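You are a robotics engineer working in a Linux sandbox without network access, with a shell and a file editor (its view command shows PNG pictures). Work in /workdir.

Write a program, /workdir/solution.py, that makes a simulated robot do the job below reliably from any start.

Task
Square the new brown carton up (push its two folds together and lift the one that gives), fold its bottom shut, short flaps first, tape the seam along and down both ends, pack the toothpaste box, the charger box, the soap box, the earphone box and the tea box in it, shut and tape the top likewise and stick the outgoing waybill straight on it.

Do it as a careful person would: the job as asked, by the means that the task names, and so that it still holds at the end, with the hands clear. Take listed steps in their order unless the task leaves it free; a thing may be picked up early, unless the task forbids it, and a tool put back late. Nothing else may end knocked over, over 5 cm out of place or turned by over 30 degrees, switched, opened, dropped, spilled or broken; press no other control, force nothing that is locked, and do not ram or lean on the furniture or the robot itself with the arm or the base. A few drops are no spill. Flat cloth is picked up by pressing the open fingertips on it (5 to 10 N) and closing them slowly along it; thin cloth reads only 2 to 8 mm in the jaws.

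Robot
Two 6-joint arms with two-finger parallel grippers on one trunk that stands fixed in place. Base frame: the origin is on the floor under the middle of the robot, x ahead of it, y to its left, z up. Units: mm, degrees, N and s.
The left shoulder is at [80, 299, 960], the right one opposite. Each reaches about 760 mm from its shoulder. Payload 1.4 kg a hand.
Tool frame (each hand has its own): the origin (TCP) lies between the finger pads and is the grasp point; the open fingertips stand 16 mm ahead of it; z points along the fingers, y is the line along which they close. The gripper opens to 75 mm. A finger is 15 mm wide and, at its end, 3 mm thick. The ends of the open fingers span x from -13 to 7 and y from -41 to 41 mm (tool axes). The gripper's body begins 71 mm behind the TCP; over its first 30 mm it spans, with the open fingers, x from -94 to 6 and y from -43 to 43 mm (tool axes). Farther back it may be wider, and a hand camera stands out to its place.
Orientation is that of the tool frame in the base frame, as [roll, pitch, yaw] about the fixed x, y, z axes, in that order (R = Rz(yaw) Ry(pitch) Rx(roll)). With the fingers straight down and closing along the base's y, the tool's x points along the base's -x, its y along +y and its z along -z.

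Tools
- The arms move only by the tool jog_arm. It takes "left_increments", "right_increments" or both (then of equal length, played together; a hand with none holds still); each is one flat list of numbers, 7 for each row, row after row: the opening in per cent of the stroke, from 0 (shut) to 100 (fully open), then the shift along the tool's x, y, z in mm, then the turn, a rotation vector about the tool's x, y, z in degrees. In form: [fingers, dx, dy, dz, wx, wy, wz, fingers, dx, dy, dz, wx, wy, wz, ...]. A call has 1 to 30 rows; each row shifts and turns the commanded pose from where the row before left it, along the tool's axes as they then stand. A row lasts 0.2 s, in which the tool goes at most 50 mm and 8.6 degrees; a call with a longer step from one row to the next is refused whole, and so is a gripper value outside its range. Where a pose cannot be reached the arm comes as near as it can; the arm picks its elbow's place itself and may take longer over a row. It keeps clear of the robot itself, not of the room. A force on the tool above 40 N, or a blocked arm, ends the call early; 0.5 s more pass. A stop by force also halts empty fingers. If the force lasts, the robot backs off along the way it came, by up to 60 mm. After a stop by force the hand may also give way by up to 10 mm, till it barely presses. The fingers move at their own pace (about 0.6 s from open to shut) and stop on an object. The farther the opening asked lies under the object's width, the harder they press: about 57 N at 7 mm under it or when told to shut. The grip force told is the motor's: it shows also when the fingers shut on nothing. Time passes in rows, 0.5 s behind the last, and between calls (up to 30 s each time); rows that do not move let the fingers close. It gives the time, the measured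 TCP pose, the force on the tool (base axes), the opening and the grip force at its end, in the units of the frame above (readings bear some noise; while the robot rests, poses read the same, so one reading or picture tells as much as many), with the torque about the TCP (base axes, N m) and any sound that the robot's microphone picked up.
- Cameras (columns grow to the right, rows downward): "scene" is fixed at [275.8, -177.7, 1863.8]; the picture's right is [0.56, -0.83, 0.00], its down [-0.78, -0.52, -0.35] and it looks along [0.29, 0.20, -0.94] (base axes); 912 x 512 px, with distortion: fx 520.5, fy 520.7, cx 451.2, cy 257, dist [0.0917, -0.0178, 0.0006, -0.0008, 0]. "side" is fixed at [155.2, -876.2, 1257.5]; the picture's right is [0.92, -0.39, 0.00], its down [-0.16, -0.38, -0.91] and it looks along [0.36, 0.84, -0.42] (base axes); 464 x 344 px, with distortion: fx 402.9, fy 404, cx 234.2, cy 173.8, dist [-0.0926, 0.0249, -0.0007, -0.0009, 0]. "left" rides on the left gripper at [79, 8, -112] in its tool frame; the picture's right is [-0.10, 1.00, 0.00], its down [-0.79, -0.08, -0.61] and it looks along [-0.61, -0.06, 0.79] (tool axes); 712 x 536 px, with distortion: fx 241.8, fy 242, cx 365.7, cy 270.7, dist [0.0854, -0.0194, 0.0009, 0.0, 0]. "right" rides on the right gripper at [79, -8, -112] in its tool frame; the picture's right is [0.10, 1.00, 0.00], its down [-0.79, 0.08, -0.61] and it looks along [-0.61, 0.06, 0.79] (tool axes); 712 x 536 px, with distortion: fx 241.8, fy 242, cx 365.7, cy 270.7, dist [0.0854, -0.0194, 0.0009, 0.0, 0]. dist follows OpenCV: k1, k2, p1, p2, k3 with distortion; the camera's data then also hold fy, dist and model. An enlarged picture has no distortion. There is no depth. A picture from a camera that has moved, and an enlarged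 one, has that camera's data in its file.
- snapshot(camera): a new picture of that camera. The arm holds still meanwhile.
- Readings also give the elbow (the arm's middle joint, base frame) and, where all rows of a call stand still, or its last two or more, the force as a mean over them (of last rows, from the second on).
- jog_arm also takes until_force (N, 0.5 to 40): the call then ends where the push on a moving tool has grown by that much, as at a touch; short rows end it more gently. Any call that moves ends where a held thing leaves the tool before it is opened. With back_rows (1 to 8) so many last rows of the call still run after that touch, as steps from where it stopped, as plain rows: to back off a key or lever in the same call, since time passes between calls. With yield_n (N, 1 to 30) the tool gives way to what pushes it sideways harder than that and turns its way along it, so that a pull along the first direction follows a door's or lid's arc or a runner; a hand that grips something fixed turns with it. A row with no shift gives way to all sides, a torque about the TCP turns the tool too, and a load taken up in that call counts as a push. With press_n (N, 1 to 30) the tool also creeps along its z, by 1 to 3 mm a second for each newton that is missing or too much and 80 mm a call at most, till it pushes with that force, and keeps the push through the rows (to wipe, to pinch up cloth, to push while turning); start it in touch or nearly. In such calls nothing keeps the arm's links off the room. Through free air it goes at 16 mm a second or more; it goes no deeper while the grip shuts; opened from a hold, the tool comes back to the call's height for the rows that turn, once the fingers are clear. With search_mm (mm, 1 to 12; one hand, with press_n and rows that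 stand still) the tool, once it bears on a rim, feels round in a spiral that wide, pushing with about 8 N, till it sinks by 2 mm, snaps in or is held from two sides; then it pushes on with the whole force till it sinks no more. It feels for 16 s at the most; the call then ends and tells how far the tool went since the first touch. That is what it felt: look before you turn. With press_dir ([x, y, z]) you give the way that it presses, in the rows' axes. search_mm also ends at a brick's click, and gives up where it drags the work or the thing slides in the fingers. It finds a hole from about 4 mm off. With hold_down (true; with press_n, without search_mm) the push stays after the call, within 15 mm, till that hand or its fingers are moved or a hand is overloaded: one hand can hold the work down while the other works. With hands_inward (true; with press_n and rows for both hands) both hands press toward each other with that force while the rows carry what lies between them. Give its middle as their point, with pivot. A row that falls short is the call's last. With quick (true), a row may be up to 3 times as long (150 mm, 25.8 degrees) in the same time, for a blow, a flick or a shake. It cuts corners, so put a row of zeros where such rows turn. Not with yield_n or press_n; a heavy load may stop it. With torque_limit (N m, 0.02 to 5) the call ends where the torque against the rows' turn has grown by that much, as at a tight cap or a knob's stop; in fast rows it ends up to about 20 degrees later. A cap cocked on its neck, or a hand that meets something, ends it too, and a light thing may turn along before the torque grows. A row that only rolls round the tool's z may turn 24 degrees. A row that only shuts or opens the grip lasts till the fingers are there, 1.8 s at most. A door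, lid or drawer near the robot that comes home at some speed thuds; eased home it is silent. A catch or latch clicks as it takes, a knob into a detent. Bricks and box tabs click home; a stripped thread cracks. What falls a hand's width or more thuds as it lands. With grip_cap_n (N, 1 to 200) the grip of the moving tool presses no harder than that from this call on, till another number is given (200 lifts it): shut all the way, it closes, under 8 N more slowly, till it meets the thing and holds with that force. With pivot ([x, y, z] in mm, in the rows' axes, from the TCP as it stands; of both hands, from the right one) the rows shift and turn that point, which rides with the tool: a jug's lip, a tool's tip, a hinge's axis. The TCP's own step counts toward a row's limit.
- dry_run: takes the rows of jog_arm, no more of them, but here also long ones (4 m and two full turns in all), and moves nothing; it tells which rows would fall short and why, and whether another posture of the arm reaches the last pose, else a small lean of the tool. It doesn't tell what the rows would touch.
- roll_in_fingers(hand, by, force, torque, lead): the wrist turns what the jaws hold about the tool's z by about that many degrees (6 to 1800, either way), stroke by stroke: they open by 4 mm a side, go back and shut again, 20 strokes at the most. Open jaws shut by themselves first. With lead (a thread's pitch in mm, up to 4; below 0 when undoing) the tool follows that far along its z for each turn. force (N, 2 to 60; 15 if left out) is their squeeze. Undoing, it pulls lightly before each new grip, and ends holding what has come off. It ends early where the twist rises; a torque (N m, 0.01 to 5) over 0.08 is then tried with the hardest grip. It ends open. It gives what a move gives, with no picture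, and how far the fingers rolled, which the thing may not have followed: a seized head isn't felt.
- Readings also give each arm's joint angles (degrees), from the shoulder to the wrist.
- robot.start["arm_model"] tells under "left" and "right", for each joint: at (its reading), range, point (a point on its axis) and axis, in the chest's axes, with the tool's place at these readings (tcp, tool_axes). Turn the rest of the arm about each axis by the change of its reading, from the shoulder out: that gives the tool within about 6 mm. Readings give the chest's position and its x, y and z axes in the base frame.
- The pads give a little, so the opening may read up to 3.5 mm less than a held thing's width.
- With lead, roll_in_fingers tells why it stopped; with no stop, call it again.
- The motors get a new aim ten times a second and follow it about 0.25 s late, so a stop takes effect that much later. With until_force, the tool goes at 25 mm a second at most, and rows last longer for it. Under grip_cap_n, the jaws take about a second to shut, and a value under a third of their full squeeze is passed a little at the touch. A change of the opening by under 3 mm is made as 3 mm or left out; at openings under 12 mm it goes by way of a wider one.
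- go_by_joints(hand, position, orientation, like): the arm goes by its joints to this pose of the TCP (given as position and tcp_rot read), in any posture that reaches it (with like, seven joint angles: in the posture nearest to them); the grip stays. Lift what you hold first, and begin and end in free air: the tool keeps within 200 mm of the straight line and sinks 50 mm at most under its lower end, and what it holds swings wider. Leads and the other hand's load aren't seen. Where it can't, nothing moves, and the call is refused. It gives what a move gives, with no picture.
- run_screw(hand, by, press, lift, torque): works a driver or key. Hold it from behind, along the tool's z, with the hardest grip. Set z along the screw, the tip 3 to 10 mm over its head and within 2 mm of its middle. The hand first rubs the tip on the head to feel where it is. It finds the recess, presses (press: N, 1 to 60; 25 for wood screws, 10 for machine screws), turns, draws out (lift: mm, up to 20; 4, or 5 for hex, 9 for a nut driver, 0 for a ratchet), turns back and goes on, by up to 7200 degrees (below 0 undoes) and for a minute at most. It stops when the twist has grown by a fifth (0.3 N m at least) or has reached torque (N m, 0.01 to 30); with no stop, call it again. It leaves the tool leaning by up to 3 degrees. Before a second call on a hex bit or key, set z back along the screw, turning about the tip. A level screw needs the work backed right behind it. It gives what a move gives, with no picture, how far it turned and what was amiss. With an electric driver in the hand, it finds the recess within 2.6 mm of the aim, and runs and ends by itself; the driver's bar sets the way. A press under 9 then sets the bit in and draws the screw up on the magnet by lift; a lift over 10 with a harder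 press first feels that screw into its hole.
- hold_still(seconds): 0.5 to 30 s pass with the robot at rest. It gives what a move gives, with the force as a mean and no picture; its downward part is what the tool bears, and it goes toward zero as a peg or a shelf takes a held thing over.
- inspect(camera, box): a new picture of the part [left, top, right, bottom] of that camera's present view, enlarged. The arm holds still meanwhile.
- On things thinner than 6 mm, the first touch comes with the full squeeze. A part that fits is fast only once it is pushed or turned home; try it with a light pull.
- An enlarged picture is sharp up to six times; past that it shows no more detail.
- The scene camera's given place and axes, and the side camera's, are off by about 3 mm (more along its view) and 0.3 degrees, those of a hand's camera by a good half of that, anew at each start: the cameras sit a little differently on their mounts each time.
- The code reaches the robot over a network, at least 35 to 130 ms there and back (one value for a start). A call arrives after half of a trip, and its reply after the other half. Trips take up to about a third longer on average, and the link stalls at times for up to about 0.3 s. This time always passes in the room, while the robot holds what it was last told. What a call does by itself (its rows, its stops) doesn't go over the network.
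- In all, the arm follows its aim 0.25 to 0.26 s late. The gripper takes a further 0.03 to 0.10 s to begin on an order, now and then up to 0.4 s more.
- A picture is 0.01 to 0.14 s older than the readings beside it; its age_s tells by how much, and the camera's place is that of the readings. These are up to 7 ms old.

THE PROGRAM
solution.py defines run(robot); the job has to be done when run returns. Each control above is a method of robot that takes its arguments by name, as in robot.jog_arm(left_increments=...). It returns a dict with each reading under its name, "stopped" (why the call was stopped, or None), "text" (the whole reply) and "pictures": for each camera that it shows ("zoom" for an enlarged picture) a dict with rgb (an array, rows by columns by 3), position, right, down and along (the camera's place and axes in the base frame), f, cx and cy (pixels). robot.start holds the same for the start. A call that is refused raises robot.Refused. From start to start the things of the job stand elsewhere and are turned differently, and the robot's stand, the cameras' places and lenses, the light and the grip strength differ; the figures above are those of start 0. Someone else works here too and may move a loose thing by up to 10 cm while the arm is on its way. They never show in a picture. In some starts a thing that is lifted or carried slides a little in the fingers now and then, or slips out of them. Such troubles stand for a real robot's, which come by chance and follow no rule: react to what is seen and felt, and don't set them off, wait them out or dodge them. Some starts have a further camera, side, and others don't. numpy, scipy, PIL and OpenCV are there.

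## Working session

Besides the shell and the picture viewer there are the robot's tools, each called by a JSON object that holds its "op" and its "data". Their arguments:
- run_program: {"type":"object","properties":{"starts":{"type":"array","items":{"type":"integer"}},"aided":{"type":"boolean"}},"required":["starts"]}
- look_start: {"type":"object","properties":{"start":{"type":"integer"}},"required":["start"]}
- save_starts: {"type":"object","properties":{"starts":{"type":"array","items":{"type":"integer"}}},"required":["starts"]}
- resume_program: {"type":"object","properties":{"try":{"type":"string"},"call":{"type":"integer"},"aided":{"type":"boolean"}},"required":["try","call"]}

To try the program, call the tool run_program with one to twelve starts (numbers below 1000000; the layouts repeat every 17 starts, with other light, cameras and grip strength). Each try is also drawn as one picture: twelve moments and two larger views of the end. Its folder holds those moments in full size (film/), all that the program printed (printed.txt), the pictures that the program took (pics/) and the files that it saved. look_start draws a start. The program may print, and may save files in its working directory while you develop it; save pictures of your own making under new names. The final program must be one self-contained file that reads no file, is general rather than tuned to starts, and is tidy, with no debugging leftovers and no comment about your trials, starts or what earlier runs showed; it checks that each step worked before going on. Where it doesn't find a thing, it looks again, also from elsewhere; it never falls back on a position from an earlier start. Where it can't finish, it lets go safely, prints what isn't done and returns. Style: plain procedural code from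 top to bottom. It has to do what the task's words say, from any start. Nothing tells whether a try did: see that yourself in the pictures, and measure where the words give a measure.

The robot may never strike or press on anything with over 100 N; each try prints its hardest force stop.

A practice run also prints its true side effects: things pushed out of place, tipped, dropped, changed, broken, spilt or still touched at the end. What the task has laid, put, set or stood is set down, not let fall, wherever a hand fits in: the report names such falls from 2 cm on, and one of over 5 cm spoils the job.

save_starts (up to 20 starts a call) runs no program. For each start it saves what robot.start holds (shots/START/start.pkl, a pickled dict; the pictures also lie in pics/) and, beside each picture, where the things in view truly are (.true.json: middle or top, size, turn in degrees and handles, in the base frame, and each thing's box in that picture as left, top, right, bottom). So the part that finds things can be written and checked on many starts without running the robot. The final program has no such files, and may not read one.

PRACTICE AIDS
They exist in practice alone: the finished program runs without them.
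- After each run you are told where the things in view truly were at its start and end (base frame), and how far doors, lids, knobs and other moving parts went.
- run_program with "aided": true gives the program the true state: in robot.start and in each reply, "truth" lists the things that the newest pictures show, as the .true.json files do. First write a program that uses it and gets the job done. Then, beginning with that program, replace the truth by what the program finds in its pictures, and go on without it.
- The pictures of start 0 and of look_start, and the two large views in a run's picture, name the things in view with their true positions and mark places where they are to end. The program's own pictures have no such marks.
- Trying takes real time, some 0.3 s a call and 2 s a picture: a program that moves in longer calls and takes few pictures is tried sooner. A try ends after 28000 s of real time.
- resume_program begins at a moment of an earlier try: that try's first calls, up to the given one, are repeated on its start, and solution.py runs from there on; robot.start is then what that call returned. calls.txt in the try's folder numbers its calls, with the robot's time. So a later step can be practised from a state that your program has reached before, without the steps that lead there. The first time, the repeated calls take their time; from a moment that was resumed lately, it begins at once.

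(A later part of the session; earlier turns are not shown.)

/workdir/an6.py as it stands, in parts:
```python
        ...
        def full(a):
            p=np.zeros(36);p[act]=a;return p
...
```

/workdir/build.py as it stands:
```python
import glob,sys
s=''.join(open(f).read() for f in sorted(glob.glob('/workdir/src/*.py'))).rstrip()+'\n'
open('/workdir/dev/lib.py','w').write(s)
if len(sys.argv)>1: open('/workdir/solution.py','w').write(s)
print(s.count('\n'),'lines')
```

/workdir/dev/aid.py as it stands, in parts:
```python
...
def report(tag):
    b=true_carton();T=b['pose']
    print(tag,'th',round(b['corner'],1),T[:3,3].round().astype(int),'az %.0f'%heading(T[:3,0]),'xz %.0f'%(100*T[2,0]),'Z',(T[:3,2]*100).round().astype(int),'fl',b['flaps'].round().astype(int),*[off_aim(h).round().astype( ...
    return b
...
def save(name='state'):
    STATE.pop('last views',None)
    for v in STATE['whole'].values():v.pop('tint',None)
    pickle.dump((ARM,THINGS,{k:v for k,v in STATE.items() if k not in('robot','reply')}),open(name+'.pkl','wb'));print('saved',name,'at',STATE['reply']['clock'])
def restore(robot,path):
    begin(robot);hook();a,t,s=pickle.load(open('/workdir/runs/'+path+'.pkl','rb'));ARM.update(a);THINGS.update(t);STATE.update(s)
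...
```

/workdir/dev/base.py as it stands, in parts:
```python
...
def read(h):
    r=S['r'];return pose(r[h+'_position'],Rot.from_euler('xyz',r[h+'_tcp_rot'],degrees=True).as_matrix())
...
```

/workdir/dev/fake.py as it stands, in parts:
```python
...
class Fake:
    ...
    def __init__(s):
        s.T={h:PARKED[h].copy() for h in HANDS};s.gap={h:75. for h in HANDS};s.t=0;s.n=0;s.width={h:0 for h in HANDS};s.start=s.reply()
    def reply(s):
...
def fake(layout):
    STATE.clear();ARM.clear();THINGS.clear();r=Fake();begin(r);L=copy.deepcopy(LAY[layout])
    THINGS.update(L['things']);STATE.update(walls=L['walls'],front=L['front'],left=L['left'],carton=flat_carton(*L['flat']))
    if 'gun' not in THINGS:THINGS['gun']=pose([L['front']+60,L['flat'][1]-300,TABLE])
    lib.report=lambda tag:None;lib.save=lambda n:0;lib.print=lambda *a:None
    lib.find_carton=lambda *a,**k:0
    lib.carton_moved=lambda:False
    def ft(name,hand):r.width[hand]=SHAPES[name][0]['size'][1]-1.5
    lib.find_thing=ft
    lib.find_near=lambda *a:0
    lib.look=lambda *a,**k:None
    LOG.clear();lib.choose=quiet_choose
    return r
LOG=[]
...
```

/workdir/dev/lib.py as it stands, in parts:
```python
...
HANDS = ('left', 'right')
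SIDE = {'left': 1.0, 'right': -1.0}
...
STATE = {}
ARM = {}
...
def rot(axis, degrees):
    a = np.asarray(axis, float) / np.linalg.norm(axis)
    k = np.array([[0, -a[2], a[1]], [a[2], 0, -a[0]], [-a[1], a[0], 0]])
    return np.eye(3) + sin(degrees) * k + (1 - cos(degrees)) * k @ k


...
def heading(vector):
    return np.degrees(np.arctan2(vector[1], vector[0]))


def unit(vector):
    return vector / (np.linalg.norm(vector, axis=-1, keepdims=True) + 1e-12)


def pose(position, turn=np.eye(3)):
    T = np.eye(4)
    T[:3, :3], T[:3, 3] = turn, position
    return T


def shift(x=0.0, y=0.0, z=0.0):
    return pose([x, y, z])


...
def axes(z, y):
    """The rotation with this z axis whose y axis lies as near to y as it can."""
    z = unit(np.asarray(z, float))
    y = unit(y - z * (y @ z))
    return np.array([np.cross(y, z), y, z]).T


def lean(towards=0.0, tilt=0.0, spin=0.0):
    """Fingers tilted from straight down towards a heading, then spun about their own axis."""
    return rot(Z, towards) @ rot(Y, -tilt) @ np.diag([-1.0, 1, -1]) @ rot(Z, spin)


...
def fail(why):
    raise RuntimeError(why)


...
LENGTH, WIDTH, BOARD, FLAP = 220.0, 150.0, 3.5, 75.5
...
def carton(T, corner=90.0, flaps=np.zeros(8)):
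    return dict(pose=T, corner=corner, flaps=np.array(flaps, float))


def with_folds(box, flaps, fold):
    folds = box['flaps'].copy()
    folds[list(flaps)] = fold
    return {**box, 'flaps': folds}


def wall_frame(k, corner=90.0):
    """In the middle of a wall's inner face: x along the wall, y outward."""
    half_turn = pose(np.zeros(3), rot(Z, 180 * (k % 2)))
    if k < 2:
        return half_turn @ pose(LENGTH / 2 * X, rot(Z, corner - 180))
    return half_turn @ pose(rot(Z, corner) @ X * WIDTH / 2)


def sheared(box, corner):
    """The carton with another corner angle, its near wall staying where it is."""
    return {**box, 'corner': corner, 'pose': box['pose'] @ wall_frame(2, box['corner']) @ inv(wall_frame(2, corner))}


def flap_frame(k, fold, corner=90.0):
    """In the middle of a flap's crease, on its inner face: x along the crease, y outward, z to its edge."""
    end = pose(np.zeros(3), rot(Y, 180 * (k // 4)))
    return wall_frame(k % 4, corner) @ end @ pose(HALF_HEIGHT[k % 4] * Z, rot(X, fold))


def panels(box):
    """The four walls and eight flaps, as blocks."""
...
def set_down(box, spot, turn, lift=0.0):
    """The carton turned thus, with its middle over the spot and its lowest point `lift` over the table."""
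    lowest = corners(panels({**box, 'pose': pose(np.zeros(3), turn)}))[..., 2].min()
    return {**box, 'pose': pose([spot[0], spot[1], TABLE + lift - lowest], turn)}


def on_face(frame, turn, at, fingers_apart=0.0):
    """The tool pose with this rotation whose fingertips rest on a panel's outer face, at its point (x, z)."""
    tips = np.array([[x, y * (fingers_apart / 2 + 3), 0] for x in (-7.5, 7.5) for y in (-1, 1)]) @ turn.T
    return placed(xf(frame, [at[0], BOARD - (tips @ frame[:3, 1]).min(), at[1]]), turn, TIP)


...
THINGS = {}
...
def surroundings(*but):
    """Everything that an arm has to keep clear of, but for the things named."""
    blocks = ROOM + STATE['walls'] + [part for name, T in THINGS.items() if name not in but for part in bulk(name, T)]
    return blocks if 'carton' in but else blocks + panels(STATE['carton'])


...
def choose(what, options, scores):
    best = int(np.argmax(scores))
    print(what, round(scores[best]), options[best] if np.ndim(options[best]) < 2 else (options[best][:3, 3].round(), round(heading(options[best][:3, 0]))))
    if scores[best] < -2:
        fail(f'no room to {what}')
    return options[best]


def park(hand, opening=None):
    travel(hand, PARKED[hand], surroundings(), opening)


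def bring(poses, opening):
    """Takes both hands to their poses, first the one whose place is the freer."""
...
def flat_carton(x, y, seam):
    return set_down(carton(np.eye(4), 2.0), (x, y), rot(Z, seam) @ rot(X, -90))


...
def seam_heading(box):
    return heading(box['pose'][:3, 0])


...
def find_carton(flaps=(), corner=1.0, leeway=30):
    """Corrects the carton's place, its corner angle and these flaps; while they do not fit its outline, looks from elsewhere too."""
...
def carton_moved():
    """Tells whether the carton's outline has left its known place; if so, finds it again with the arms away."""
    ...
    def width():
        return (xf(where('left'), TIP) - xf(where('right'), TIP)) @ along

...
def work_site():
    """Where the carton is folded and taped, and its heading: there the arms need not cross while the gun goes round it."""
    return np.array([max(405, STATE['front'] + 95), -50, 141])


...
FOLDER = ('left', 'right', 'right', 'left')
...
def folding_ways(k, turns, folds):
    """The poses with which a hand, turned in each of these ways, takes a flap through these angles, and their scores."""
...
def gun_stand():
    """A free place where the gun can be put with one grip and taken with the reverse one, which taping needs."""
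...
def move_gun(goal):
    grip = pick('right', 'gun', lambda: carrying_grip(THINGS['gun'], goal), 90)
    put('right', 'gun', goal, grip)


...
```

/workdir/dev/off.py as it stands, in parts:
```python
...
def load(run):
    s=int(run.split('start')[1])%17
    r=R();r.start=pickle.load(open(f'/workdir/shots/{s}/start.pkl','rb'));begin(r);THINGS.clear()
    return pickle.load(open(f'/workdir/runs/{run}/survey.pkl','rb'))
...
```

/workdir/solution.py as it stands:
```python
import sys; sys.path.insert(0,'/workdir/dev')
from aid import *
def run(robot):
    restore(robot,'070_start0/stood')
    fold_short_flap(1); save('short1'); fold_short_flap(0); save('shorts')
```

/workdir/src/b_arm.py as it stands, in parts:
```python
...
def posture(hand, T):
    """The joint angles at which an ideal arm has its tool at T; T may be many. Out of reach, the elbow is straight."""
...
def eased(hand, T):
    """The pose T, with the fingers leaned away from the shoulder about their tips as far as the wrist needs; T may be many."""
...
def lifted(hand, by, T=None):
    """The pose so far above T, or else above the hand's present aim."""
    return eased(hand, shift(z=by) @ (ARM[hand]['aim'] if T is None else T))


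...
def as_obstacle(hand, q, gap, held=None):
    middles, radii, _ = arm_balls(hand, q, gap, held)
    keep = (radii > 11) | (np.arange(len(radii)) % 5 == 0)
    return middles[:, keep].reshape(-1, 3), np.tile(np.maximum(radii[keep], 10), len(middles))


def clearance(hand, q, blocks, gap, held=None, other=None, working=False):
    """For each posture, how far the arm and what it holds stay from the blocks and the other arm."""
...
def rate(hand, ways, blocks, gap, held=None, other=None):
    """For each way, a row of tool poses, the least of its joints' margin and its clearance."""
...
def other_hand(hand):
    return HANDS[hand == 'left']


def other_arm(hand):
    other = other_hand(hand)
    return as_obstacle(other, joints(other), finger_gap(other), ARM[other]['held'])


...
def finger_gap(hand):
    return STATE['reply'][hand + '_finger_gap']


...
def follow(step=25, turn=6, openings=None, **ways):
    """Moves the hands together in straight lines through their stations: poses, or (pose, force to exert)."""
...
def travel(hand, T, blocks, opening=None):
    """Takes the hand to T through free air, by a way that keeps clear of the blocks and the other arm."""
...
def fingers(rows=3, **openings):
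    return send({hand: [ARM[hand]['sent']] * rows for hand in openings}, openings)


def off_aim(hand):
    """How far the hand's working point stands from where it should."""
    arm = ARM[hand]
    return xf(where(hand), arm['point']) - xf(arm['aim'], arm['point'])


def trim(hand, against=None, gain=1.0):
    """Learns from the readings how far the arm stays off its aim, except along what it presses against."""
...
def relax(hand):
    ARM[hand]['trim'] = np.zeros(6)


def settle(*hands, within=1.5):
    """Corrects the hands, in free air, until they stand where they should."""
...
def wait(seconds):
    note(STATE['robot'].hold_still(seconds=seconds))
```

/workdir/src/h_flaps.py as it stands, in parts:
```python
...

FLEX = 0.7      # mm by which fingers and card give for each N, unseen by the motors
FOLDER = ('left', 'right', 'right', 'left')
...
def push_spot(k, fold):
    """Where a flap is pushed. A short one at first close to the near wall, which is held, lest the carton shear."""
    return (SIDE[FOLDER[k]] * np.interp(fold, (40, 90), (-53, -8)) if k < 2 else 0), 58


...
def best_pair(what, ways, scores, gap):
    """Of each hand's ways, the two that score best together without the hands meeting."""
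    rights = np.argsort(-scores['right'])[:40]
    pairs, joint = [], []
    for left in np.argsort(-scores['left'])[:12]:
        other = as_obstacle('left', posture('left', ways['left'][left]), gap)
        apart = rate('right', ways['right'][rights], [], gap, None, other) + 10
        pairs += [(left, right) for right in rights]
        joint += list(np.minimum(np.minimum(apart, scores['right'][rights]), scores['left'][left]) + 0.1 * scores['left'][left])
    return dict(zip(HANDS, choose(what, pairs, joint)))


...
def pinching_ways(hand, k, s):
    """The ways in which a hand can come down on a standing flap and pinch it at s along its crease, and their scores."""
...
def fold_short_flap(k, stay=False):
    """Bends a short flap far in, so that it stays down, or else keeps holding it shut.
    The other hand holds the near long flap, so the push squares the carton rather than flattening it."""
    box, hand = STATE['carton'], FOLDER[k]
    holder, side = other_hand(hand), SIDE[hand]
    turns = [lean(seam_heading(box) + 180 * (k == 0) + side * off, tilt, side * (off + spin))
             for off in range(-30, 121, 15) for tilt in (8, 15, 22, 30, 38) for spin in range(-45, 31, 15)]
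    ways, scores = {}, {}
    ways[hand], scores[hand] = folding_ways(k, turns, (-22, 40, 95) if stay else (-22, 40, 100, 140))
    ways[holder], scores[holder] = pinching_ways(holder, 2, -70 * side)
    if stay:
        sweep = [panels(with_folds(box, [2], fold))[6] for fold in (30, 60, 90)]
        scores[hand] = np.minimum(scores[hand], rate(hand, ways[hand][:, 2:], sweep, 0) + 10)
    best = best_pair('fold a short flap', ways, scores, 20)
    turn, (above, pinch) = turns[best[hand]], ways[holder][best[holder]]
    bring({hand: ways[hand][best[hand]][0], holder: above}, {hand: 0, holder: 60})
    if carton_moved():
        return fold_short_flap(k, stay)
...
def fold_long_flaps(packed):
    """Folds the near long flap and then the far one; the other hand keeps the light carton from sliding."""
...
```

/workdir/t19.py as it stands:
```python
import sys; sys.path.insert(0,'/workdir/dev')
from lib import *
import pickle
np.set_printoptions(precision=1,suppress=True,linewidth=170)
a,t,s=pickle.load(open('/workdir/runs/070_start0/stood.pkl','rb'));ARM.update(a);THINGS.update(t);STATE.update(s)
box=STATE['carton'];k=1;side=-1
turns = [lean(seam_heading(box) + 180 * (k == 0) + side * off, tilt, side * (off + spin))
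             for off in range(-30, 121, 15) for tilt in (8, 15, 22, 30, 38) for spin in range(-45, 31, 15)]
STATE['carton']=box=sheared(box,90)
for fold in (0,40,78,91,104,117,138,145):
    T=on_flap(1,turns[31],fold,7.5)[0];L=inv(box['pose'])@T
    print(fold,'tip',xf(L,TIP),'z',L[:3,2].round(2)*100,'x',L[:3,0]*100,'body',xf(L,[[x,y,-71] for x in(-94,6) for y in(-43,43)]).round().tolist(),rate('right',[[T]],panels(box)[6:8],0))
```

```bash
cd /workdir; sed -n 20,34p runs/076_start0/printed.txt; python3 - <<'EOF'
from PIL import Image
import glob
R='/workdir/runs/076_start0/pics/'
fs=sorted(glob.glob(R+'*side.png'))
ims=[Image.open(fs[k]).crop((110,50,330,270)).resize((500,500),Image.LANCZOS) for k in (7,8,13)]
fs=sorted(glob.glob(R+'*scene.png'))
ims+=[Image.open(fs[k]).crop((310,230,530,450)).resize((500,500),Image.LANCZOS) for k in (7,8,13)]
W=Image.new('RGB',(1500,1000))
for i,m in enumerate(ims):W.paste(m,(500*(i%3),500*(i//3)))
W.save('/workdir/view/m.png')
EOF
sed -i 's/turns\[31\]/turns[73]/' t19.py; python3 t19.py
```

```text
flap 1 117 th 88.1 [418 -13 876] az 145 xz 1 Z [  0  -1 100] fl [ 0 86 -2  1  1  0  1  0] [ 6  9 -2] [-5 -8 20] give 34 73
flap 1 117 th 87.4 [423  -3 875] az 147 xz 1 Z [ -1  -3 100] fl [ 0 86 -2  1  1  0  1  0] [ 9 14 -6] [ 1  1 16] give 39 85
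cut short: ['left hand out of reach, approached as far as the arm can: row 1 (row 1: the arm would meet the other arm; short by 10.0 mm and 3.0 degrees)', 'right hand out of reach, approached as far as the arm can: row 1 (row 1: the arm would meet the other arm; short by 15.0 mm and 2.0 degrees)']
flap 1 117 th 87.4 [423  -3 875] az 147 xz 1 Z [ -1  -3 100] fl [ 0 86 -2  1  1  0  1  0] [0 0 0] [0 0 0] give 0 0
cut short: ['left hand out of reach, approached as far as the arm can: row 1 (row 1: the arm would meet the other arm; short by 12.0 mm and 3.0 degrees)', 'right hand out of reach, approached as far as the arm can: row 1 (row 1: the arm would meet the other arm; short by 26.0 mm and 2.0 degrees)']
flap 1 130 th 87.4 [423  -3 875] az 147 xz 1 Z [ -1  -3 100] fl [ 0 86 -2  1  1  0  1  0] [0 0 0] [0 0 0] give 0 0
cut short: ['left hand out of reach, approached as far as the arm can: row 1 (row 1: the arm would meet the other arm; short by 10.0 mm and 2.0 degrees)', 'right hand out of reach, approached as far as the arm can: row 1 (row 1: the arm would meet the other arm; short by 24.0 mm and 1.0 degrees)']
flap 1 138 th 87.4 [423  -3 875] az 147 xz 1 Z [ -1  -3 100] fl [ 0 86 -2  1  1  0  1  0] [0 0 0] [0 0 0] give 0 0
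cut short: stopped in row 1 (left hand): the arm was blocked (arm near the other arm); the commanded pose is now the measured one
  found [432. -41.] 140.0 90.0 [ 0. 90.  0.  0.  0.  0.  0.  0.] 0.76
  found [432. -42.] 139.8 90.1 [ 0. 90.  0.  0.  0.  0.  0.  0.] 0.74
short rest th 87.6 [442 -32 876] az 143 xz 0 Z [  0   0 100] fl [ 0 51 -2  1  1  0 -9  0] [2 1 0] [  5   0 -16] give 8 19
saved short1 at 396.0
fold a short flap 7 (np.int64(51), np.int64(6))
pinched 2.6 th 87.7 [449 -30 876] az 140 xz -0 Z [  0   0 100] fl [ 0 51 -1  1  1  0 -9  0] [-1  1 -1] [5 3 4] give 6 21
0 tip [-115.7   53.   105. ] z [ 17. -34. -92.] x [-87.1  38.5 -30.5] body [[-71.0, 11.0, 223.0], [-32.0, 84.0, 203.0], [-158.0, 49.0, 193.0], [-119.0, 123.0, 173.0]] [16.]
40 tip [-74.3  53.   92.7] z [ 23. -31. -92.] x [-85.6  38.9 -34. ] body [[-36.0, 7.0, 212.0], [4.0, 82.0, 196.0], [-122.0, 46.0, 178.0], [-82.0, 121.0, 162.0]] [13.1]
78 tip [-53.2  18.8  58.7] z [ 29. -23. -93.] x [-83.5  41.6 -35.9] body [[-22.0, -37.0, 175.0], [18.0, 39.0, 169.0], [-106.0, 5.0, 140.0], [-65.0, 80.0, 133.0]] [8.]
91 tip [-52.    8.   47.4] z [ 29. -23. -93.] x [-83.5  41.5 -36.2] body [[-21.0, -48.0, 164.0], [19.0, 28.0, 158.0], [-105.0, -6.0, 128.0], [-64.0, 70.0, 122.0]] [5.1]
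104 tip [-53.    8.   35.8] z [ 31. -18. -93.] x [-82.8  43.3 -35.6] body [[-24.0, -53.0, 150.0], [16.0, 22.0, 149.0], [-107.0, -10.0, 115.0], [-67.0, 66.0, 113.0]] [8.1]
117 tip [-56.4   8.   24.5] z [ 30. -18. -93.] x [-82.9  43.3 -35.4] body [[-28.0, -53.0, 139.0], [13.0, 22.0, 137.0], [-111.0, -10.0, 103.0], [-70.0, 66.0, 102.0]] [5.]
138 tip [-66.9   8.    7.8] z [ 30. -18. -94.] x [-83.   43.4 -35. ] body [[-38.0, -54.0, 122.0], [3.0, 22.0, 120.0], [-121.0, -10.0, 87.0], [-80.0, 66.0, 85.0]] [5.1]
145 tip [-71.8   8.    3. ] z [ 30. -18. -94.] x [-83.   43.5 -34.8] body [[-42.0, -54.0, 117.0], [-2.0, 22.0, 115.0], [-125.0, -10.0, 82.0], [-85.0, 66.0, 80.0]] [5.1]
```

View /workdir/view/m.png

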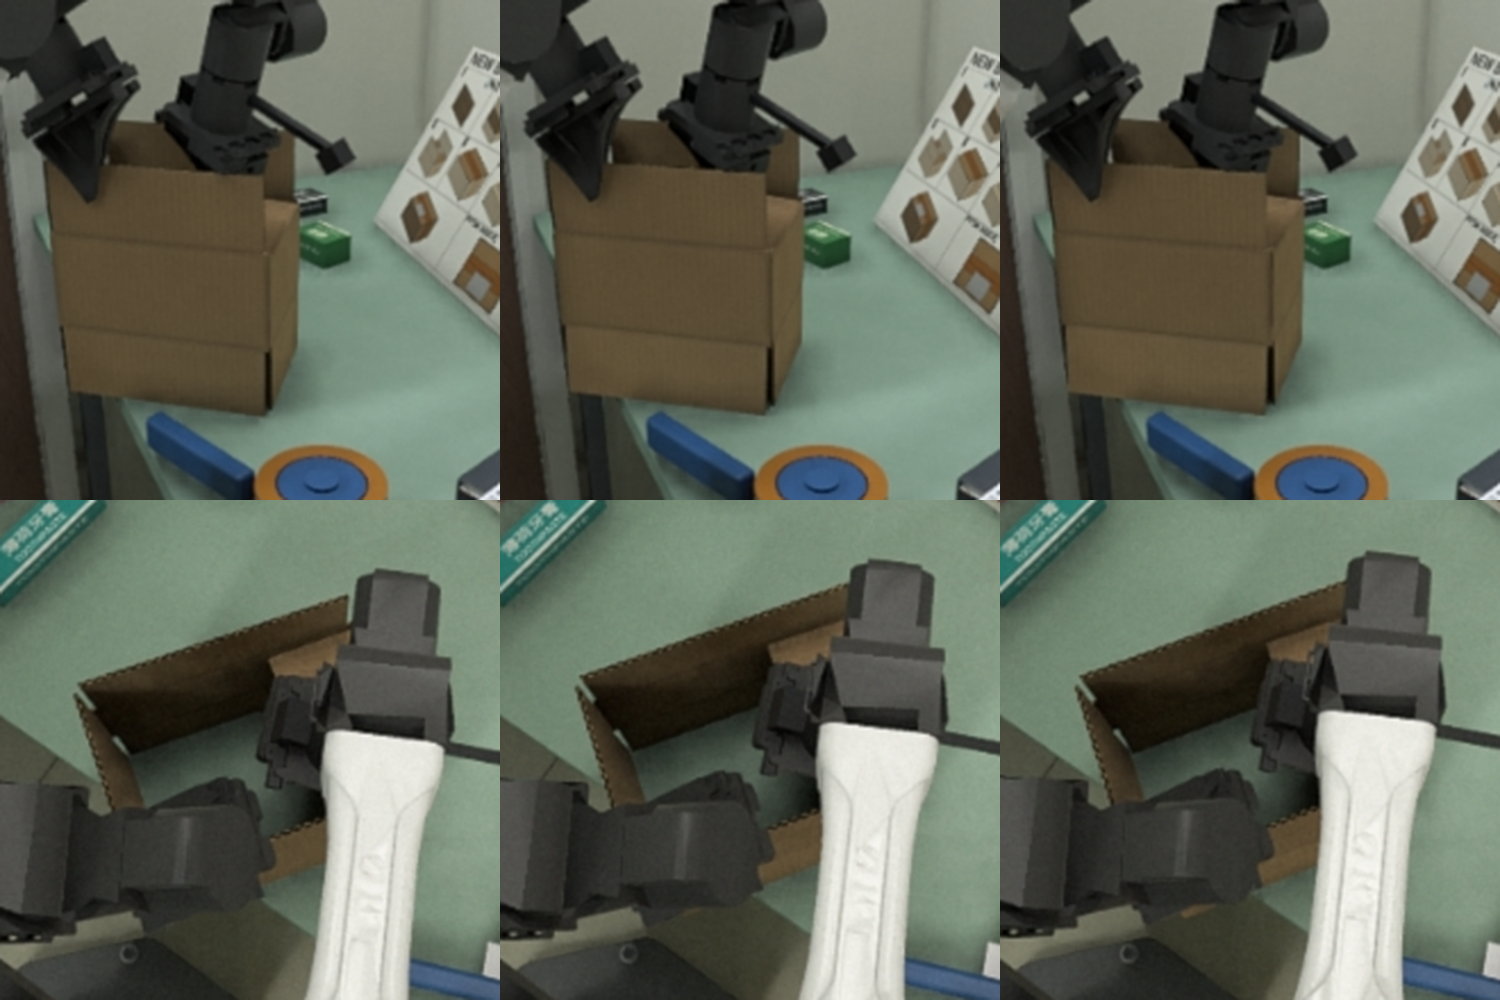

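```bash
cd /workdir; cat > t19.py <<'EOF'
import sys; sys.path.insert(0,'/workdir/dev')
from lib import *
import lib,pickle,time
np.set_printoptions(precision=1,suppress=True,linewidth=170)
a,t,s=pickle.load(open('/workdir/runs/070_start0/stood.pkl','rb'));ARM.update(a);THINGS.update(t);STATE.update(s)
for site in ((405,-50,141),(425,-35,143)):
 for up in (0,1):
  for k in (1,0):
    hand=FOLDER[k];side=SIDE[hand]
    STATE['carton']=box=set_down(carton(np.eye(4),90,[0]*4+[90*up]*4),site[:2],rot(Z,site[2]))
    res=[]
    for end in (-8,8,22):
        lib.push_spot=lambda k,fold:(SIDE[FOLDER[k]] * np.interp(fold, (40, 90), (-53, end)),58)
        opts=[(p,y) for p in range(-20,41,10) for y in (-30,-20,-10,0,10,20,30,150,160,170,180,190,200,210)]
        turns=[lean(site[2]+180*(k==0),p,y) for p,y in opts]
        w,sc=folding_ways(k,turns,(-22,20,60,80,100,120,140))
        for j in np.argsort(-sc)[:3]:res.append((int(sc[j]),end,opts[j]))
    print(site,up,k,res)
EOF
python3 t19.py
```

```text
(405, -50, 141) 0 1 [(15, -8, (-20, 180)), (14, -8, (-20, 170)), (14, -8, (-20, 10)), (15, 8, (-20, 180)), (14, 8, (0, 180)), (14, 8, (-20, 190)), (14, 22, (0, 180)), (13, 22, (0, 200)), (12, 22, (0, 190))]
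(405, -50, 141) 0 0 [(22, -8, (20, -10)), (20, -8, (20, 0)), (14, -8, (10, -10)), (22, 8, (20, 10)), (21, 8, (20, 0)), (14, 8, (30, 0)), (11, 22, (30, 30)), (11, 22, (20, 30)), (11, 22, (10, 30))]
(405, -50, 141) 1 1 [(21, -8, (-20, 170)), (20, -8, (-20, 180)), (19, -8, (-10, 180)), (21, 8, (-20, 190)), (20, 8, (-20, 180)), (20, 8, (-10, 190)), (8, 22, (0, 190)), (8, 22, (-10, 190)), (8, 22, (-20, 190))]
(405, -50, 141) 1 0 [(22, -8, (10, -10)), (22, -8, (20, -10)), (20, -8, (10, 0)), (22, 8, (20, 10)), (22, 8, (10, 10)), (21, 8, (20, 0)), (11, 22, (30, 30)), (11, 22, (20, 30)), (11, 22, (10, 30))]
(425, -35, 143) 0 1 [(15, -8, (-20, 180)), (14, -8, (0, 20)), (14, -8, (-10, 180)), (14, 8, (-10, 170)), (14, 8, (-20, 180)), (14, 8, (0, 190)), (14, 22, (0, 170)), (13, 22, (0, 180)), (13, 22, (0, 190))]
(425, -35, 143) 0 0 [(22, -8, (20, -10)), (20, -8, (20, 0)), (14, -8, (0, 0)), (22, 8, (20, 10)), (21, 8, (20, 0)), (14, 8, (0, 10)), (11, 22, (30, 30)), (11, 22, (20, 30)), (11, 22, (10, 30))]
(425, -35, 143) 1 1 [(21, -8, (-20, 170)), (20, -8, (-20, 180)), (15, -8, (-10, 180)), (21, 8, (-20, 190)), (20, 8, (-20, 180)), (15, 8, (-10, 180)), (12, 22, (0, 180)), (9, 22, (10, 170)), (8, 22, (10, 210))]
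(425, -35, 143) 1 0 [(22, -8, (10, -10)), (22, -8, (20, -10)), (20, -8, (10, 0)), (22, 8, (20, 10)), (22, 8, (10, 10)), (21, 8, (20, 0)), (11, 22, (30, 30)), (11, 22, (20, 30)), (11, 22, (10, 30))]
```

```bash
cd /workdir; python3 - <<'EOF'
s=open('/workdir/src/h_flaps.py').read()
s=s.replace("(-53, -8))","(-53, 4))").replace("(-22, 40, 95) if stay else (-22, 40, 100, 140)","(-22, 20, 60, 80, 100) + (120, 140) * (not stay)")
old=s[s.index("    turns = [lean(seam_heading(box) + 180 * (k == 0) + side"):s.index("    ways, scores = {}, {}\n    ways[hand], scores[hand] = folding_ways(k")]
s=s.replace(old,"    turns = [lean(seam_heading(box) + 180 * (k == 0), tilt, spin + half) for tilt in range(-20, 41, 10) for spin in range(-30, 31, 10) for half in (0, 180)]\n")
s=s.replace("pinching_ways(holder, 2, -70 * side)","pinching_ways(holder, 2, -85 * side)")
s=s.replace("""        apart = rate('right', ways['right'][rights], [], gap, None, other) + 10
""","""        apart = np.min([clearance('right', q, [], gap, None, other) for q in posture('right', ways['right'][rights]).transpose(1, 0, 2)], 0)
""")
s=s.replace("""        joint += list(np.minimum(np.minimum(apart, scores['right'][rights]), scores['left'][left]) + 0.1 * scores['left'][left])
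""","""        parts = np.minimum(25, [np.minimum(apart, apart / 3), scores['right'][rights], np.full(len(rights), scores['left'][left])])
        joint += list(parts.min(0) + parts.sum(0) / 20)
        DBG.extend(parts.T.round().tolist())
""")
s=s.replace("    return dict(zip(HANDS, choose(what, pairs, joint)))","    print('   apart/3, right, left', DBG[int(np.argmax(joint))]); DBG.clear()\n    return dict(zip(HANDS, choose(what, pairs, joint)))")
s=s.replace("FLEX = 0.7","DBG = []\nFLEX = 0.7")
open('/workdir/src/h_flaps.py','w').write(s)
EOF
python3 build.py; cat > t16.py <<'EOF'
import sys; sys.path.insert(0,'/workdir/dev')
from fake import *
for L in map(int,sys.argv[1:]):
    r=fake(L);site=work_site();t0=time.time()
    lib.print=lambda *a:LOG.append(str(a[1])) if 'apart' in str(a[0]) else 0
    def lying():STATE['carton']=set_down({**flat_carton(375,20,90),'corner':88},(site[0]-30,-20),rot(Z,90)@rot(X,-90))
    def bottom():STATE['carton']=set_down(carton(np.eye(4),88),site[:2],rot(Z,site[2]))
    def top():STATE['carton']=set_down(carton(np.eye(4),92,[0]*4+[90]*4),site[:2],rot(Z,site[2]));LOG.append('|')
    def gun():STATE['stand']=gun_stand();move_gun(STATE['stand'])
    for f in(gun,lying,stand_up,bottom,lambda:fold_short_flap(1),lambda:fold_short_flap(0),lambda:fold_long_flaps(False),tape_seam,top,lambda:fold_short_flap(1),lambda:fold_short_flap(0,True),lambda:fold_long_flaps(True),tape_seam):
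        try:f()
        except RuntimeError as e:
            import traceback;LOG.append('<'+str(e)+' @'+'>'.join(f.name for f in traceback.extract_tb(e.__traceback__)[1:4])+'>');break
    print(L,*LOG,round(time.time()-t0))
EOF
python3 t16.py 0 & python3 t16.py 16; wait
```

```text
1673 lines
16 take:12 turn:8 take:12 pinch:14 [13.0, 9.0, 13.0] fold:11 [3.0, 3.0, 14.0] fold:4 [3.0, 25.0, 25.0] fold:5 hold:25 hold:71 hold:33 | [9.0, 15.0, 14.0] fold:11 [9.0, 15.0, 17.0] fold:11 [3.0, 25.0, 25.0] fold:5 hold:20 hold:68 hold:36 9
0 take:12 turn:23 take:12 pinch:14 [13.0, 9.0, 13.0] fold:11 [2.0, 2.0, 15.0] fold:3 [3.0, 25.0, 25.0] fold:5 hold:27 hold:71 hold:32 | [9.0, 15.0, 14.0] fold:11 [9.0, 14.0, 17.0] fold:11 [3.0, 25.0, 25.0] fold:5 hold:22 hold:68 hold:36 10
```

```bash
cd /workdir; cat > src/h_flaps.py <<'EOF'


# ---------------------------------------------------------------- folding the flaps

FLEX = 0.7      # mm by which fingers and card give for each N, unseen by the motors
FOLDER = ('left', 'right', 'right', 'left')


def push_spot(k, fold):
    """Where a flap is pushed. A short one at first close to the near wall, which is held, lest the carton shear."""
    return (SIDE[FOLDER[k]] * np.interp(fold, (40, 90), (-53, 4)) if k < 2 else -20), 58


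def on_flap(k, turn, fold, force=0):
    """The station at which the shut fingers push on a flap that is folded thus."""
    box = STATE['carton']
    frame = box['pose'] @ flap_frame(k, fold, box['corner'])
    return eased(FOLDER[k], on_face(frame @ shift(0, -FLEX * force), turn, push_spot(k, fold))), -force * frame[:3, 1]


def folding_ways(k, last):
    """The ways in which a hand can be turned to fold a flap this far, the poses that it passes, and their scores."""
    box, hand = STATE['carton'], FOLDER[k]
    inward = heading(-(box['pose'] @ wall_frame(k))[:3, 1])
    if k < 2:
        turns = [lean(inward, tilt, spin + half) for tilt in range(-20, 41, 10) for spin in range(-30, 31, 10) for half in (0, 180)]
    else:
        turns = [lean(inward + off, tilt, spin) for off in range(-90, 91, 15) for tilt in (30, 40, 50) for spin in range(-60, 61, 30)]
    folds = [-22, 20, *np.arange(last, 45, -20)[::-1]]
    frames = [box['pose'] @ flap_frame(k, fold, box['corner']) for fold in folds]
    ways = eased(hand, [[on_face(frame, turn, push_spot(k, fold)) for frame, fold in zip(frames, folds)] for turn in turns])
    states = [surroundings('carton') + panels(with_folds(box, [k], max(fold, 0))) for fold in folds]
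    if k == 0 and last < 120:
        states[-1] += [panels(with_folds(box, [2], fold))[6] for fold in (30, 60)]
    return turns, ways, np.min([rate(hand, ways[:, j:j + 1], state, 0) for j, state in enumerate(states)], 0)


def pinching_ways(hand, k, s):
    """The poses in which a hand can pinch a standing flap at s along its crease, and their scores."""
    box = STATE['carton']
    frame = box['pose'] @ flap_frame(k, box['flaps'][k], box['corner'])
    grips = [frame @ pose([s, BOARD / 2, 56], rot(Y, slant) @ axes(-Z, flip * Y)) for slant in range(-45, 46, 5) for flip in (1, -1)]
    return grips, rate(hand, [[lifted(hand, 45, T), T] for T in grips], surroundings('carton') + panels(box)[4:6], 45)


def beside(hand, ways, other):
    """A score for how far each way stays from the other arm; a soft arm is told to go well beyond where it stands."""
    gaps = np.min([clearance(hand, q, [], 0, None, other) for q in posture(hand, ways).transpose(1, 0, 2)], 0)
    return np.minimum(gaps, gaps / 3)


def overall(*scores):
    """The least of these scores, with a little regard for the others."""
    scores = np.minimum(25, np.broadcast_arrays(*scores))
    return scores.min(0) + scores.sum(0) / 20


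def push_flap(k, turn, last, anchor):
    """Folds a flap step by step, going on only when the fingers have caught up. anchor gives the other hand's station for a push."""
    hand, fold = FOLDER[k], 0
    for _ in range(24):
        push = on_flap(k, turn, fold, min(2 + fold / 5, 7.5 + 1.5 * (k > 1)))
        if not follow(10, **{hand: push, other_hand(hand): anchor(push[1] * [1, 1, 0])}):
            break
        report('flap %d %d' % (k, fold))
        caught_up = -off_aim(hand) @ unit(push[1]) < 6 + 3 * (fold == last)
        if caught_up and fold == last:
            return
        trim(hand, gain=0.8)
        trim(other_hand(hand), Z, 0.7)
        fold = min(last, fold + 13 * caught_up)
    fail('a flap does not fold')


def fold_pinching(k, last, held, s):
    """Folds a flap and stays on it, while the other hand holds the light carton by a standing flap."""
    hand = FOLDER[k]
    holder = other_hand(hand)
    turns, ways, scores = folding_ways(k, last)
    grips, grip_scores = pinching_ways(holder, held, s)
    pairs = [(i, j) for j in np.flatnonzero(grip_scores > -2) for i in np.argsort(-scores)[:25]]
    gaps = {j: beside(hand, ways, as_obstacle(holder, posture(holder, grips[j]), 20)) for j in {j for _, j in pairs}}
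    i, j = choose('fold a flap', pairs, [overall(scores[i], grip_scores[j], gaps[j][i]) for i, j in pairs])
    print('   apart', [round(scores[i]), round(grip_scores[j]), round(gaps[j][i])])
    pinch, above = grips[j], lifted(holder, 45, grips[j])
    bring({hand: ways[i][0], holder: above}, {hand: 0, holder: 60})
    if carton_moved():
        return fold_pinching(k, last, held, s)
    follow(12, **{holder: pinch})
    settle(holder)
    fingers(5, **{holder: 0})
    report('pinched %.1f' % finger_gap(holder))
    if not 1 < finger_gap(holder) < 7:
        fail('the flap is not between the fingers')
    STATE['carton'] = sheared(STATE['carton'], 90)
    push_flap(k, turns[i], last, lambda push: (pinch, -push - 3 * Z))
    STATE['carton'] = with_folds(STATE['carton'], [k], 90)
    if last > 120:
        wait(12)
        relax(hand)
        follow(12, **{hand: off_flap(k, turns[i], last), holder: pinch})
    relax(holder)
    follow(**{holder: pinch})
    fingers(4, **{holder: 60})
    follow(15, **{holder: above})
    return turns[i]


def fold_pressing(k):
    """Folds a long flap and stays on it, while the other hand holds the carton by the flap that it presses."""
    hand = FOLDER[k]
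    turns, ways, scores = folding_ways(k, 88)
    gaps = beside(hand, ways, other_arm(hand))
    i = choose('fold a flap', range(len(turns)), overall(scores, gaps))
    print('   apart', [round(scores[i]), round(gaps[i])])
    travel(hand, ways[i][0], surroundings(), 0)
    settle(hand)
    pressing = ARM[other_hand(hand)]['aim']
    push_flap(k, turns[i], 88, lambda push: (pressing, -0.6 * push - 14 * Z))
    STATE['carton'] = with_folds(STATE['carton'], [k], 90)
    return turns[i]


def off_flap(k, turn, last):
    """The stations by which the fingers let a flap spring back and leave it."""
    return [on_flap(k, turn, last - 25, 4), on_flap(k, turn, 0.55 * last), lifted(FOLDER[k], 35, on_flap(k, turn, 0.3 * last)[0])]


def withdraw(flaps=()):
    for hand in HANDS:
        park(hand)
    find_carton(flaps)
    report('rest')


def fold_flaps(packed):
    """Short flaps are bent far in, so that they stay down; over the boxes there is room for that at one end only."""
    fold_pinching(1, 138, 2, 85)
    withdraw()
    save('short1')
    fold_pinching(0, 96 if packed else 138, 2, -95)
    if packed:
        near = fold_pressing(2)
        relax('left')
        follow(15, left=[ARM['left']['aim'], lifted('left', 60)])
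    else:
        withdraw()
        save('shorts')
        near = fold_pinching(2, 88, 3, -60)
    far = fold_pressing(3)
    follow(left=on_flap(3, far, 88, 14), right=on_flap(2, near, 88, 14))
    wait(10)
    for hand in HANDS:
        relax(hand)
    follow(12, left=off_flap(3, far, 90), right=off_flap(2, near, 90))
    STATE['carton'] = with_folds(STATE['carton'], (2, 3), 53)
    withdraw((2, 3))
EOF
python3 build.py; sed -i 's/lambda:fold_short_flap(1),lambda:fold_short_flap(0),lambda:fold_long_flaps(False)/lambda:fold_flaps(False)/; s/lambda:fold_short_flap(1),lambda:fold_short_flap(0,True),lambda:fold_long_flaps(True)/lambda:fold_flaps(True)/' t16.py; sed -i 's/s.width={h:0 for h in HANDS}/s.width={h:2.6 for h in HANDS}/' dev/fake.py; python3 - <<'EOF'
s=open('/workdir/dev/fake.py').read()
s=s.replace("    lib.find_thing=ft\n","    lib.find_thing=ft\n    def lg(hand,o,f=lib.__dict__.setdefault('_let_go',lib.let_go)):r.width[hand]=2.6;f(hand,o)\n    lib.let_go=lg\n")
open('/workdir/dev/fake.py','w').write(s)
EOF
python3 t16.py 0 & python3 t16.py 16; wait
```

```text
1675 lines
16 take:12 turn:8 take:12 pinch:14 fold:11 [10, 13, 11] fold:7 [6, 6, 8] fold:29 [32, 50, 25] fold:12 [32, 11] hold:25 hold:71 hold:33 | fold:11 [10, 14, 11] fold:14 [12, 14, 12] fold:17 [29, 15] fold:13 [32, 11] hold:20 hold:68 hold:36 11
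0 take:12 turn:23 take:12 pinch:14 fold:11 [10, 13, 11] fold:6 [6, 5, 8] fold:29 [32, 50, 25] fold:12 [32, 11] hold:27 hold:71 hold:32 | fold:11 [10, 14, 10] fold:14 [12, 14, 12] fold:17 [29, 15] fold:13 [32, 11] hold:22 hold:68 hold:36 12
```

```bash
cd /workdir; cat > solution.py <<'EOF'
import sys; sys.path.insert(0,'/workdir/dev')
from aid import *
def run(robot):
    restore(robot,'070_start0/stood')
    fold_flaps(False); save('folded')
EOF
```

```text
(no output)
```

{"op": "resume_program", "data": {"try": "070_start0", "call": 212, "aided": true}}

```text
start 0: the program crashed; ended at 368 s after 66 calls; force stops 1, the hardest at 40 N; side effects: send carton right bottom is still touched; send carton front bottom is still touched; picture: runs/077_start0/film.png
truly, at the start (base frame, mm): new brown carton middle [505.0, 99.0, 752.0], turned -68.0 degrees; toothpaste box middle [484.0, 305.0, 767.0], turned -7.0 degrees; new brown carton inside top [463.0, 82.0, 828.0], turned -68.0 degrees; charger box middle [617.0, 342.0, 767.0], turned -9.0 degrees; soap box middle [493.0, 398.0, 765.0], turned 154.0 degrees; earphone box middle [725.0, 379.0, 764.0], turned 6.0 degrees; tea box middle [676.0, 196.0, 770.0], turned 105.0 degrees; outgoing waybill middle [545.0, -448.0, 825.0], turned -69.0 degrees; new brown carton front bottom flap middle [422.0, 66.0, 752.0], turned to 0.0 degrees (shut 90.0, open 0.0); new brown carton left bottom flap middle [413.0, 100.0, 758.0], turned to 0.0 degrees (shut 90.0, open 0.0); new brown carton back bottom flap middle [478.0, -74.0, 761.0], turned to 0.0 degrees (shut 90.0, open 0.0); new brown carton left wall middle [492.0, 131.0, 758.0], turned to 2.0 degrees (shut 90.0, open 0.0); new brown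 carton right bottom flap middle [495.0, -105.0, 754.0], turned to -0.0 degrees (shut 90.0, open 0.0); door lever middle [189.0, 572.0, 1021.0], turned to -0.0 degrees (shut 0.0, open 40.0); new brown carton left top flap middle [571.0, 163.0, 758.0], turned to 0.0 degrees (shut 90.0, open 0.0); new brown carton back wall middle [560.0, -41.0, 761.0], turned to 178.0 degrees (shut 90.0, open 0.0)
truly, at the end (base frame, mm): new brown carton middle [364.0, -78.0, 876.0], turned -36.0 degrees; toothpaste box middle [484.0, 305.0, 767.0], turned -7.0 degrees; new brown carton inside top [410.0, -17.0, 921.0], turned -36.0 degrees; charger box middle [617.0, 342.0, 767.0], turned -9.0 degrees; soap box middle [493.0, 398.0, 765.0], turned 154.0 degrees; earphone box middle [725.0, 379.0, 764.0], turned 6.0 degrees; tea box middle [676.0, 196.0, 770.0], turned 105.0 degrees; outgoing waybill middle [545.0, -448.0, 825.0], turned -69.0 degrees; new brown carton right bottom flap middle [470.0, -60.0, 922.0], turned to 91.6 degrees (shut 90.0, open 0.0); new brown carton front bottom flap middle [363.0, -79.0, 965.0], turned to -1.8 degrees (shut 90.0, open 0.0); new brown carton left bottom flap middle [320.0, 50.0, 961.0], turned to -0.9 degrees (shut 90.0, open 0.0); new brown carton right wall middle [500.0, -83.0, 876.0], turned to 89.5 degrees (shut 90.0, open 0.0); new brown carton back bottom flap middle [456.0, 44.0, 965.0], turned to 1.3 degrees (shut 90.0, open 0.0); new brown carton back wall middle [456.0, 45.0, 876.0], turned to 90.5 degrees (shut 90.0, open 0.0); new brown carton left wall middle [320.0, 50.0, 876.0], turned to 89.5 degrees (shut 90.0, open 0.0); new brown carton right top flap middle [500.0, -83.0, 792.0], turned to 0.2 degrees (shut 90.0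, open 0.0)
truly, parts that move: new brown carton front bottom flap turns from 90 (shut) to 0 (open) degrees: 0 at the start, -1.8 to 0.3 on the way, -1.8 at the end; new brown carton left bottom flap turns from 90 (shut) to 0 (open) degrees: 0 at the start, -1 to 0 on the way, -0.9 at the end; new brown carton back bottom flap turns from 90 (shut) to 0 (open) degrees: 0 at the start, 0 to 1.4 on the way, 1.3 at the end; new brown carton left wall turns from 90 (shut) to 0 (open) degrees: 2 at the start, 2 to 96.3 on the way, 89.5 at the end; new brown carton right bottom flap turns from 90 (shut) to 0 (open) degrees: -0 at the start, -0 to 92.1 on the way, 91.6 at the end; door lever turns from 0 (shut) to 40 (open) degrees: -0 at the start, -0 to -0 on the way, -0 at the end; new brown carton left top flap turns from 90 (shut) to 0 (open) degrees: 0 at the start, 0 to 1.2 on the way, 1.2 at the end; new brown carton back wall turns from 90 (shut) to 0 (open) degrees: 178 at the start, 83.7 to 178 on the way, 90.5 at the end
2  1  1  0  1  0] [1 1 0] [ 9 -1  1] give 10 62
flap 1 65 th 92.9 [402 -18 876] az 144 xz 0 Z [  0   0 100] fl [-1 71 -1  1  1  0  1  0] [-2  2  0] [-5 -3 -6] give 12 45
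flap 1 78 th 92.4 [403 -19 876] az 144 xz 0 Z [  0   0 100] fl [-1 91 -1  1  1  0  1  0] [-2  2  0] [-14  -7 -10] give 18 23
flap 1 91 th 91.8 [405 -17 876] az 144 xz 0 Z [  0   0 100] fl [-1 90 -1  1  1  0  1  0] [-1  4 -1] [-18 -11   4] give 26 26
flap 1 104 th 90.2 [409 -15 876] az 144 xz 0 Z [  0   0 100] fl [-1 92 -1  1  1  0  1  0] [ 1  6 -1] [-13  -7  13] give 35 41
flap 1 104 th 89.3 [411 -14 876] az 145 xz 1 Z [  0  -1 100] fl [-1 92 -1  1  1  0  1  0] [ 2  6 -1] [-10  -4  12] give 36 52
flap 1 104 th 89.3 [411 -14 876] az 145 xz 1 Z [  0  -1 100] fl [-1 92 -1  1  1  0  1  0] [ 2  6 -1] [-10  -4  12] give 37 58
flap 1 104 th 88.7 [411 -14 876] az 145 xz 0 Z [  0  -1 100] fl [-1 92 -1  1  1  0  1  0] [ 1  5 -1] [-10  -5  11] give 38 66
flap 1 104 th 88.6 [412 -14 876] az 145 xz 0 Z [  0  -1 100] fl [-1 92 -1  1  1  0  1  0] [ 1  5 -2] [-10  -5  10] give 39 73
flap 1 104 th 88.6 [412 -14 876] az 145 xz 0 Z [  0  -1 100] fl [-1 92 -1  1  1  0  1  0] [ 1  5 -2] [-10  -5   9] give 40 81
flap 1 104 th 88.6 [411 -15 876] az 145 xz 0 Z [  0  -1 100] fl [-1 92 -1  1  1  0  1  0] [ 1  4 -2] [-11  -6   5] give 42 84
flap 1 117 th 88.4 [412 -14 876] az 145 xz 0 Z [  0   0 100] fl [-1 92 -2  1  1  0  1  0] [ 1  4 -2] [-13  -6  13] give 48 100
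cut short: stopped in row 1 (right hand): the force on the tool passed its limit at 40 N (the readings are from after the stop); the commanded pose is now the measured one
Traceback (most recent call last):
  File "solution.py", line 5, in run
    fold_flaps(False); save('folded')
    ~~~~~~~~~~^^^^^^^
  File "/workdir/dev/lib.py", line 1423, in fold_flaps
    fold_pinching(1, 138, 2, 85)
    ~~~~~~~~~~~~~^^^^^^^^^^^^^^^
  File "/workdir/dev/lib.py", line 1381, in fold_pinching
    push_flap(k, turns[i], last, lambda push: (pinch, -push - 3 * Z))
    ~~~~~~~~~^^^^^^^^^^^^^^^^^^^^^^^^^^^^^^^^^^^^^^^^^^^^^^^^^^^^^^^^
  File "/workdir/dev/lib.py", line 1357, in push_flap
    fail('a flap does not fold')
    ~~~~^^^^^^^^^^^^^^^^^^^^^^^^
  File "/workdir/dev/lib.py", line 104, in fail
    raise RuntimeError(why)
RuntimeError: a flap does not fold
```

```bash
cd /workdir; cat > pp.sh <<'EOF'
#!/bin/bash
# compact print of a run's log: pp.sh RUN FROM TO
sed -n "${2:-1},${3:-999}p" runs/$1*/printed.txt | sed -E 's/ +/ /g; s/\[ /[/g; s/ xz -?[01] Z \[-?[01] -?[01] 100\]//; s/np.int64//g; s/( -?[01]){4}\] \[/] [/' | cut -c1-170
EOF
chmod +x pp.sh; ./pp.sh 077 1 42
```

```text
fold a flap 13 ((39), (37))
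 apart [12, 11, 11]
pinched 2.6 th 80.4 [417 -36 877] az 142 fl [-1 0 0 1] [0 0 0] [-4 0 -1] give 6 10
flap 1 0 th 83.3 [415 -32 877] az 142 fl [-1 6 -1 1] [2 1 0] [-7 -2 -4] give 16 12
flap 1 13 th 92.8 [406 -22 877] az 143 fl [-1 13 -1 1] [3 1 0] [-1 -1 -2] give 10 24
flap 1 26 th 95.6 [403 -20 876] az 143 fl [-1 27 -1 1] [3 1 0] [-2 0 0] give 15 36
flap 1 39 th 96.3 [402 -19 876] az 143 fl [-1 33 -1 1] [3 1 0] [3 -2 3] give 12 40
flap 1 52 th 95.5 [403 -18 876] az 143 fl [-1 40 -2 1] [2 1 0] [11 -3 3] give 9 50
flap 1 52 th 95.4 [403 -18 876] az 143 fl [-1 42 -2 1] [2 1 0] [10 -2 2] give 9 57
flap 1 52 th 95.3 [403 -18 876] az 143 fl [-1 43 -2 1] [1 1 0] [9 -1 1] give 10 62
flap 1 65 th 92.9 [402 -18 876] az 144 fl [-1 71 -1 1] [-2 2 0] [-5 -3 -6] give 12 45
flap 1 78 th 92.4 [403 -19 876] az 144 fl [-1 91 -1 1] [-2 2 0] [-14 -7 -10] give 18 23
flap 1 91 th 91.8 [405 -17 876] az 144 fl [-1 90 -1 1] [-1 4 -1] [-18 -11 4] give 26 26
flap 1 104 th 90.2 [409 -15 876] az 144 fl [-1 92 -1 1] [1 6 -1] [-13 -7 13] give 35 41
flap 1 104 th 89.3 [411 -14 876] az 145 fl [-1 92 -1 1] [2 6 -1] [-10 -4 12] give 36 52
flap 1 104 th 89.3 [411 -14 876] az 145 fl [-1 92 -1 1] [2 6 -1] [-10 -4 12] give 37 58
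flap 1 104 th 88.7 [411 -14 876] az 145 fl [-1 92 -1 1] [1 5 -1] [-10 -5 11] give 38 66
flap 1 104 th 88.6 [412 -14 876] az 145 fl [-1 92 -1 1] [1 5 -2] [-10 -5 10] give 39 73
flap 1 104 th 88.6 [412 -14 876] az 145 fl [-1 92 -1 1] [1 5 -2] [-10 -5 9] give 40 81
flap 1 104 th 88.6 [411 -15 876] az 145 fl [-1 92 -1 1] [1 4 -2] [-11 -6 5] give 42 84
flap 1 117 th 88.4 [412 -14 876] az 145 fl [-1 92 -2 1] [1 4 -2] [-13 -6 13] give 48 100
cut short: stopped in row 1 (right hand): the force on the tool passed its limit at 40 N (the readings are from after the stop); the commanded pose is now the measured on
Traceback (most recent call last):
 File "solution.py", line 5, in run
 fold_flaps(False); save('folded')
 ~~~~~~~~~~^^^^^^^
 File "/workdir/dev/lib.py", line 1423, in fold_flaps
 fold_pinching(1, 138, 2, 85)
 ~~~~~~~~~~~~~^^^^^^^^^^^^^^^
 File "/workdir/dev/lib.py", line 1381, in fold_pinching
 push_flap(k, turns[i], last, lambda push: (pinch, -push - 3 * Z))
 ~~~~~~~~~^^^^^^^^^^^^^^^^^^^^^^^^^^^^^^^^^^^^^^^^^^^^^^^^^^^^^^^^
 File "/workdir/dev/lib.py", line 1357, in push_flap
 fail('a flap does not fold')
 ~~~~^^^^^^^^^^^^^^^^^^^^^^^^
 File "/workdir/dev/lib.py", line 104, in fail
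 raise RuntimeError(why)
RuntimeError: a flap does not fold
```

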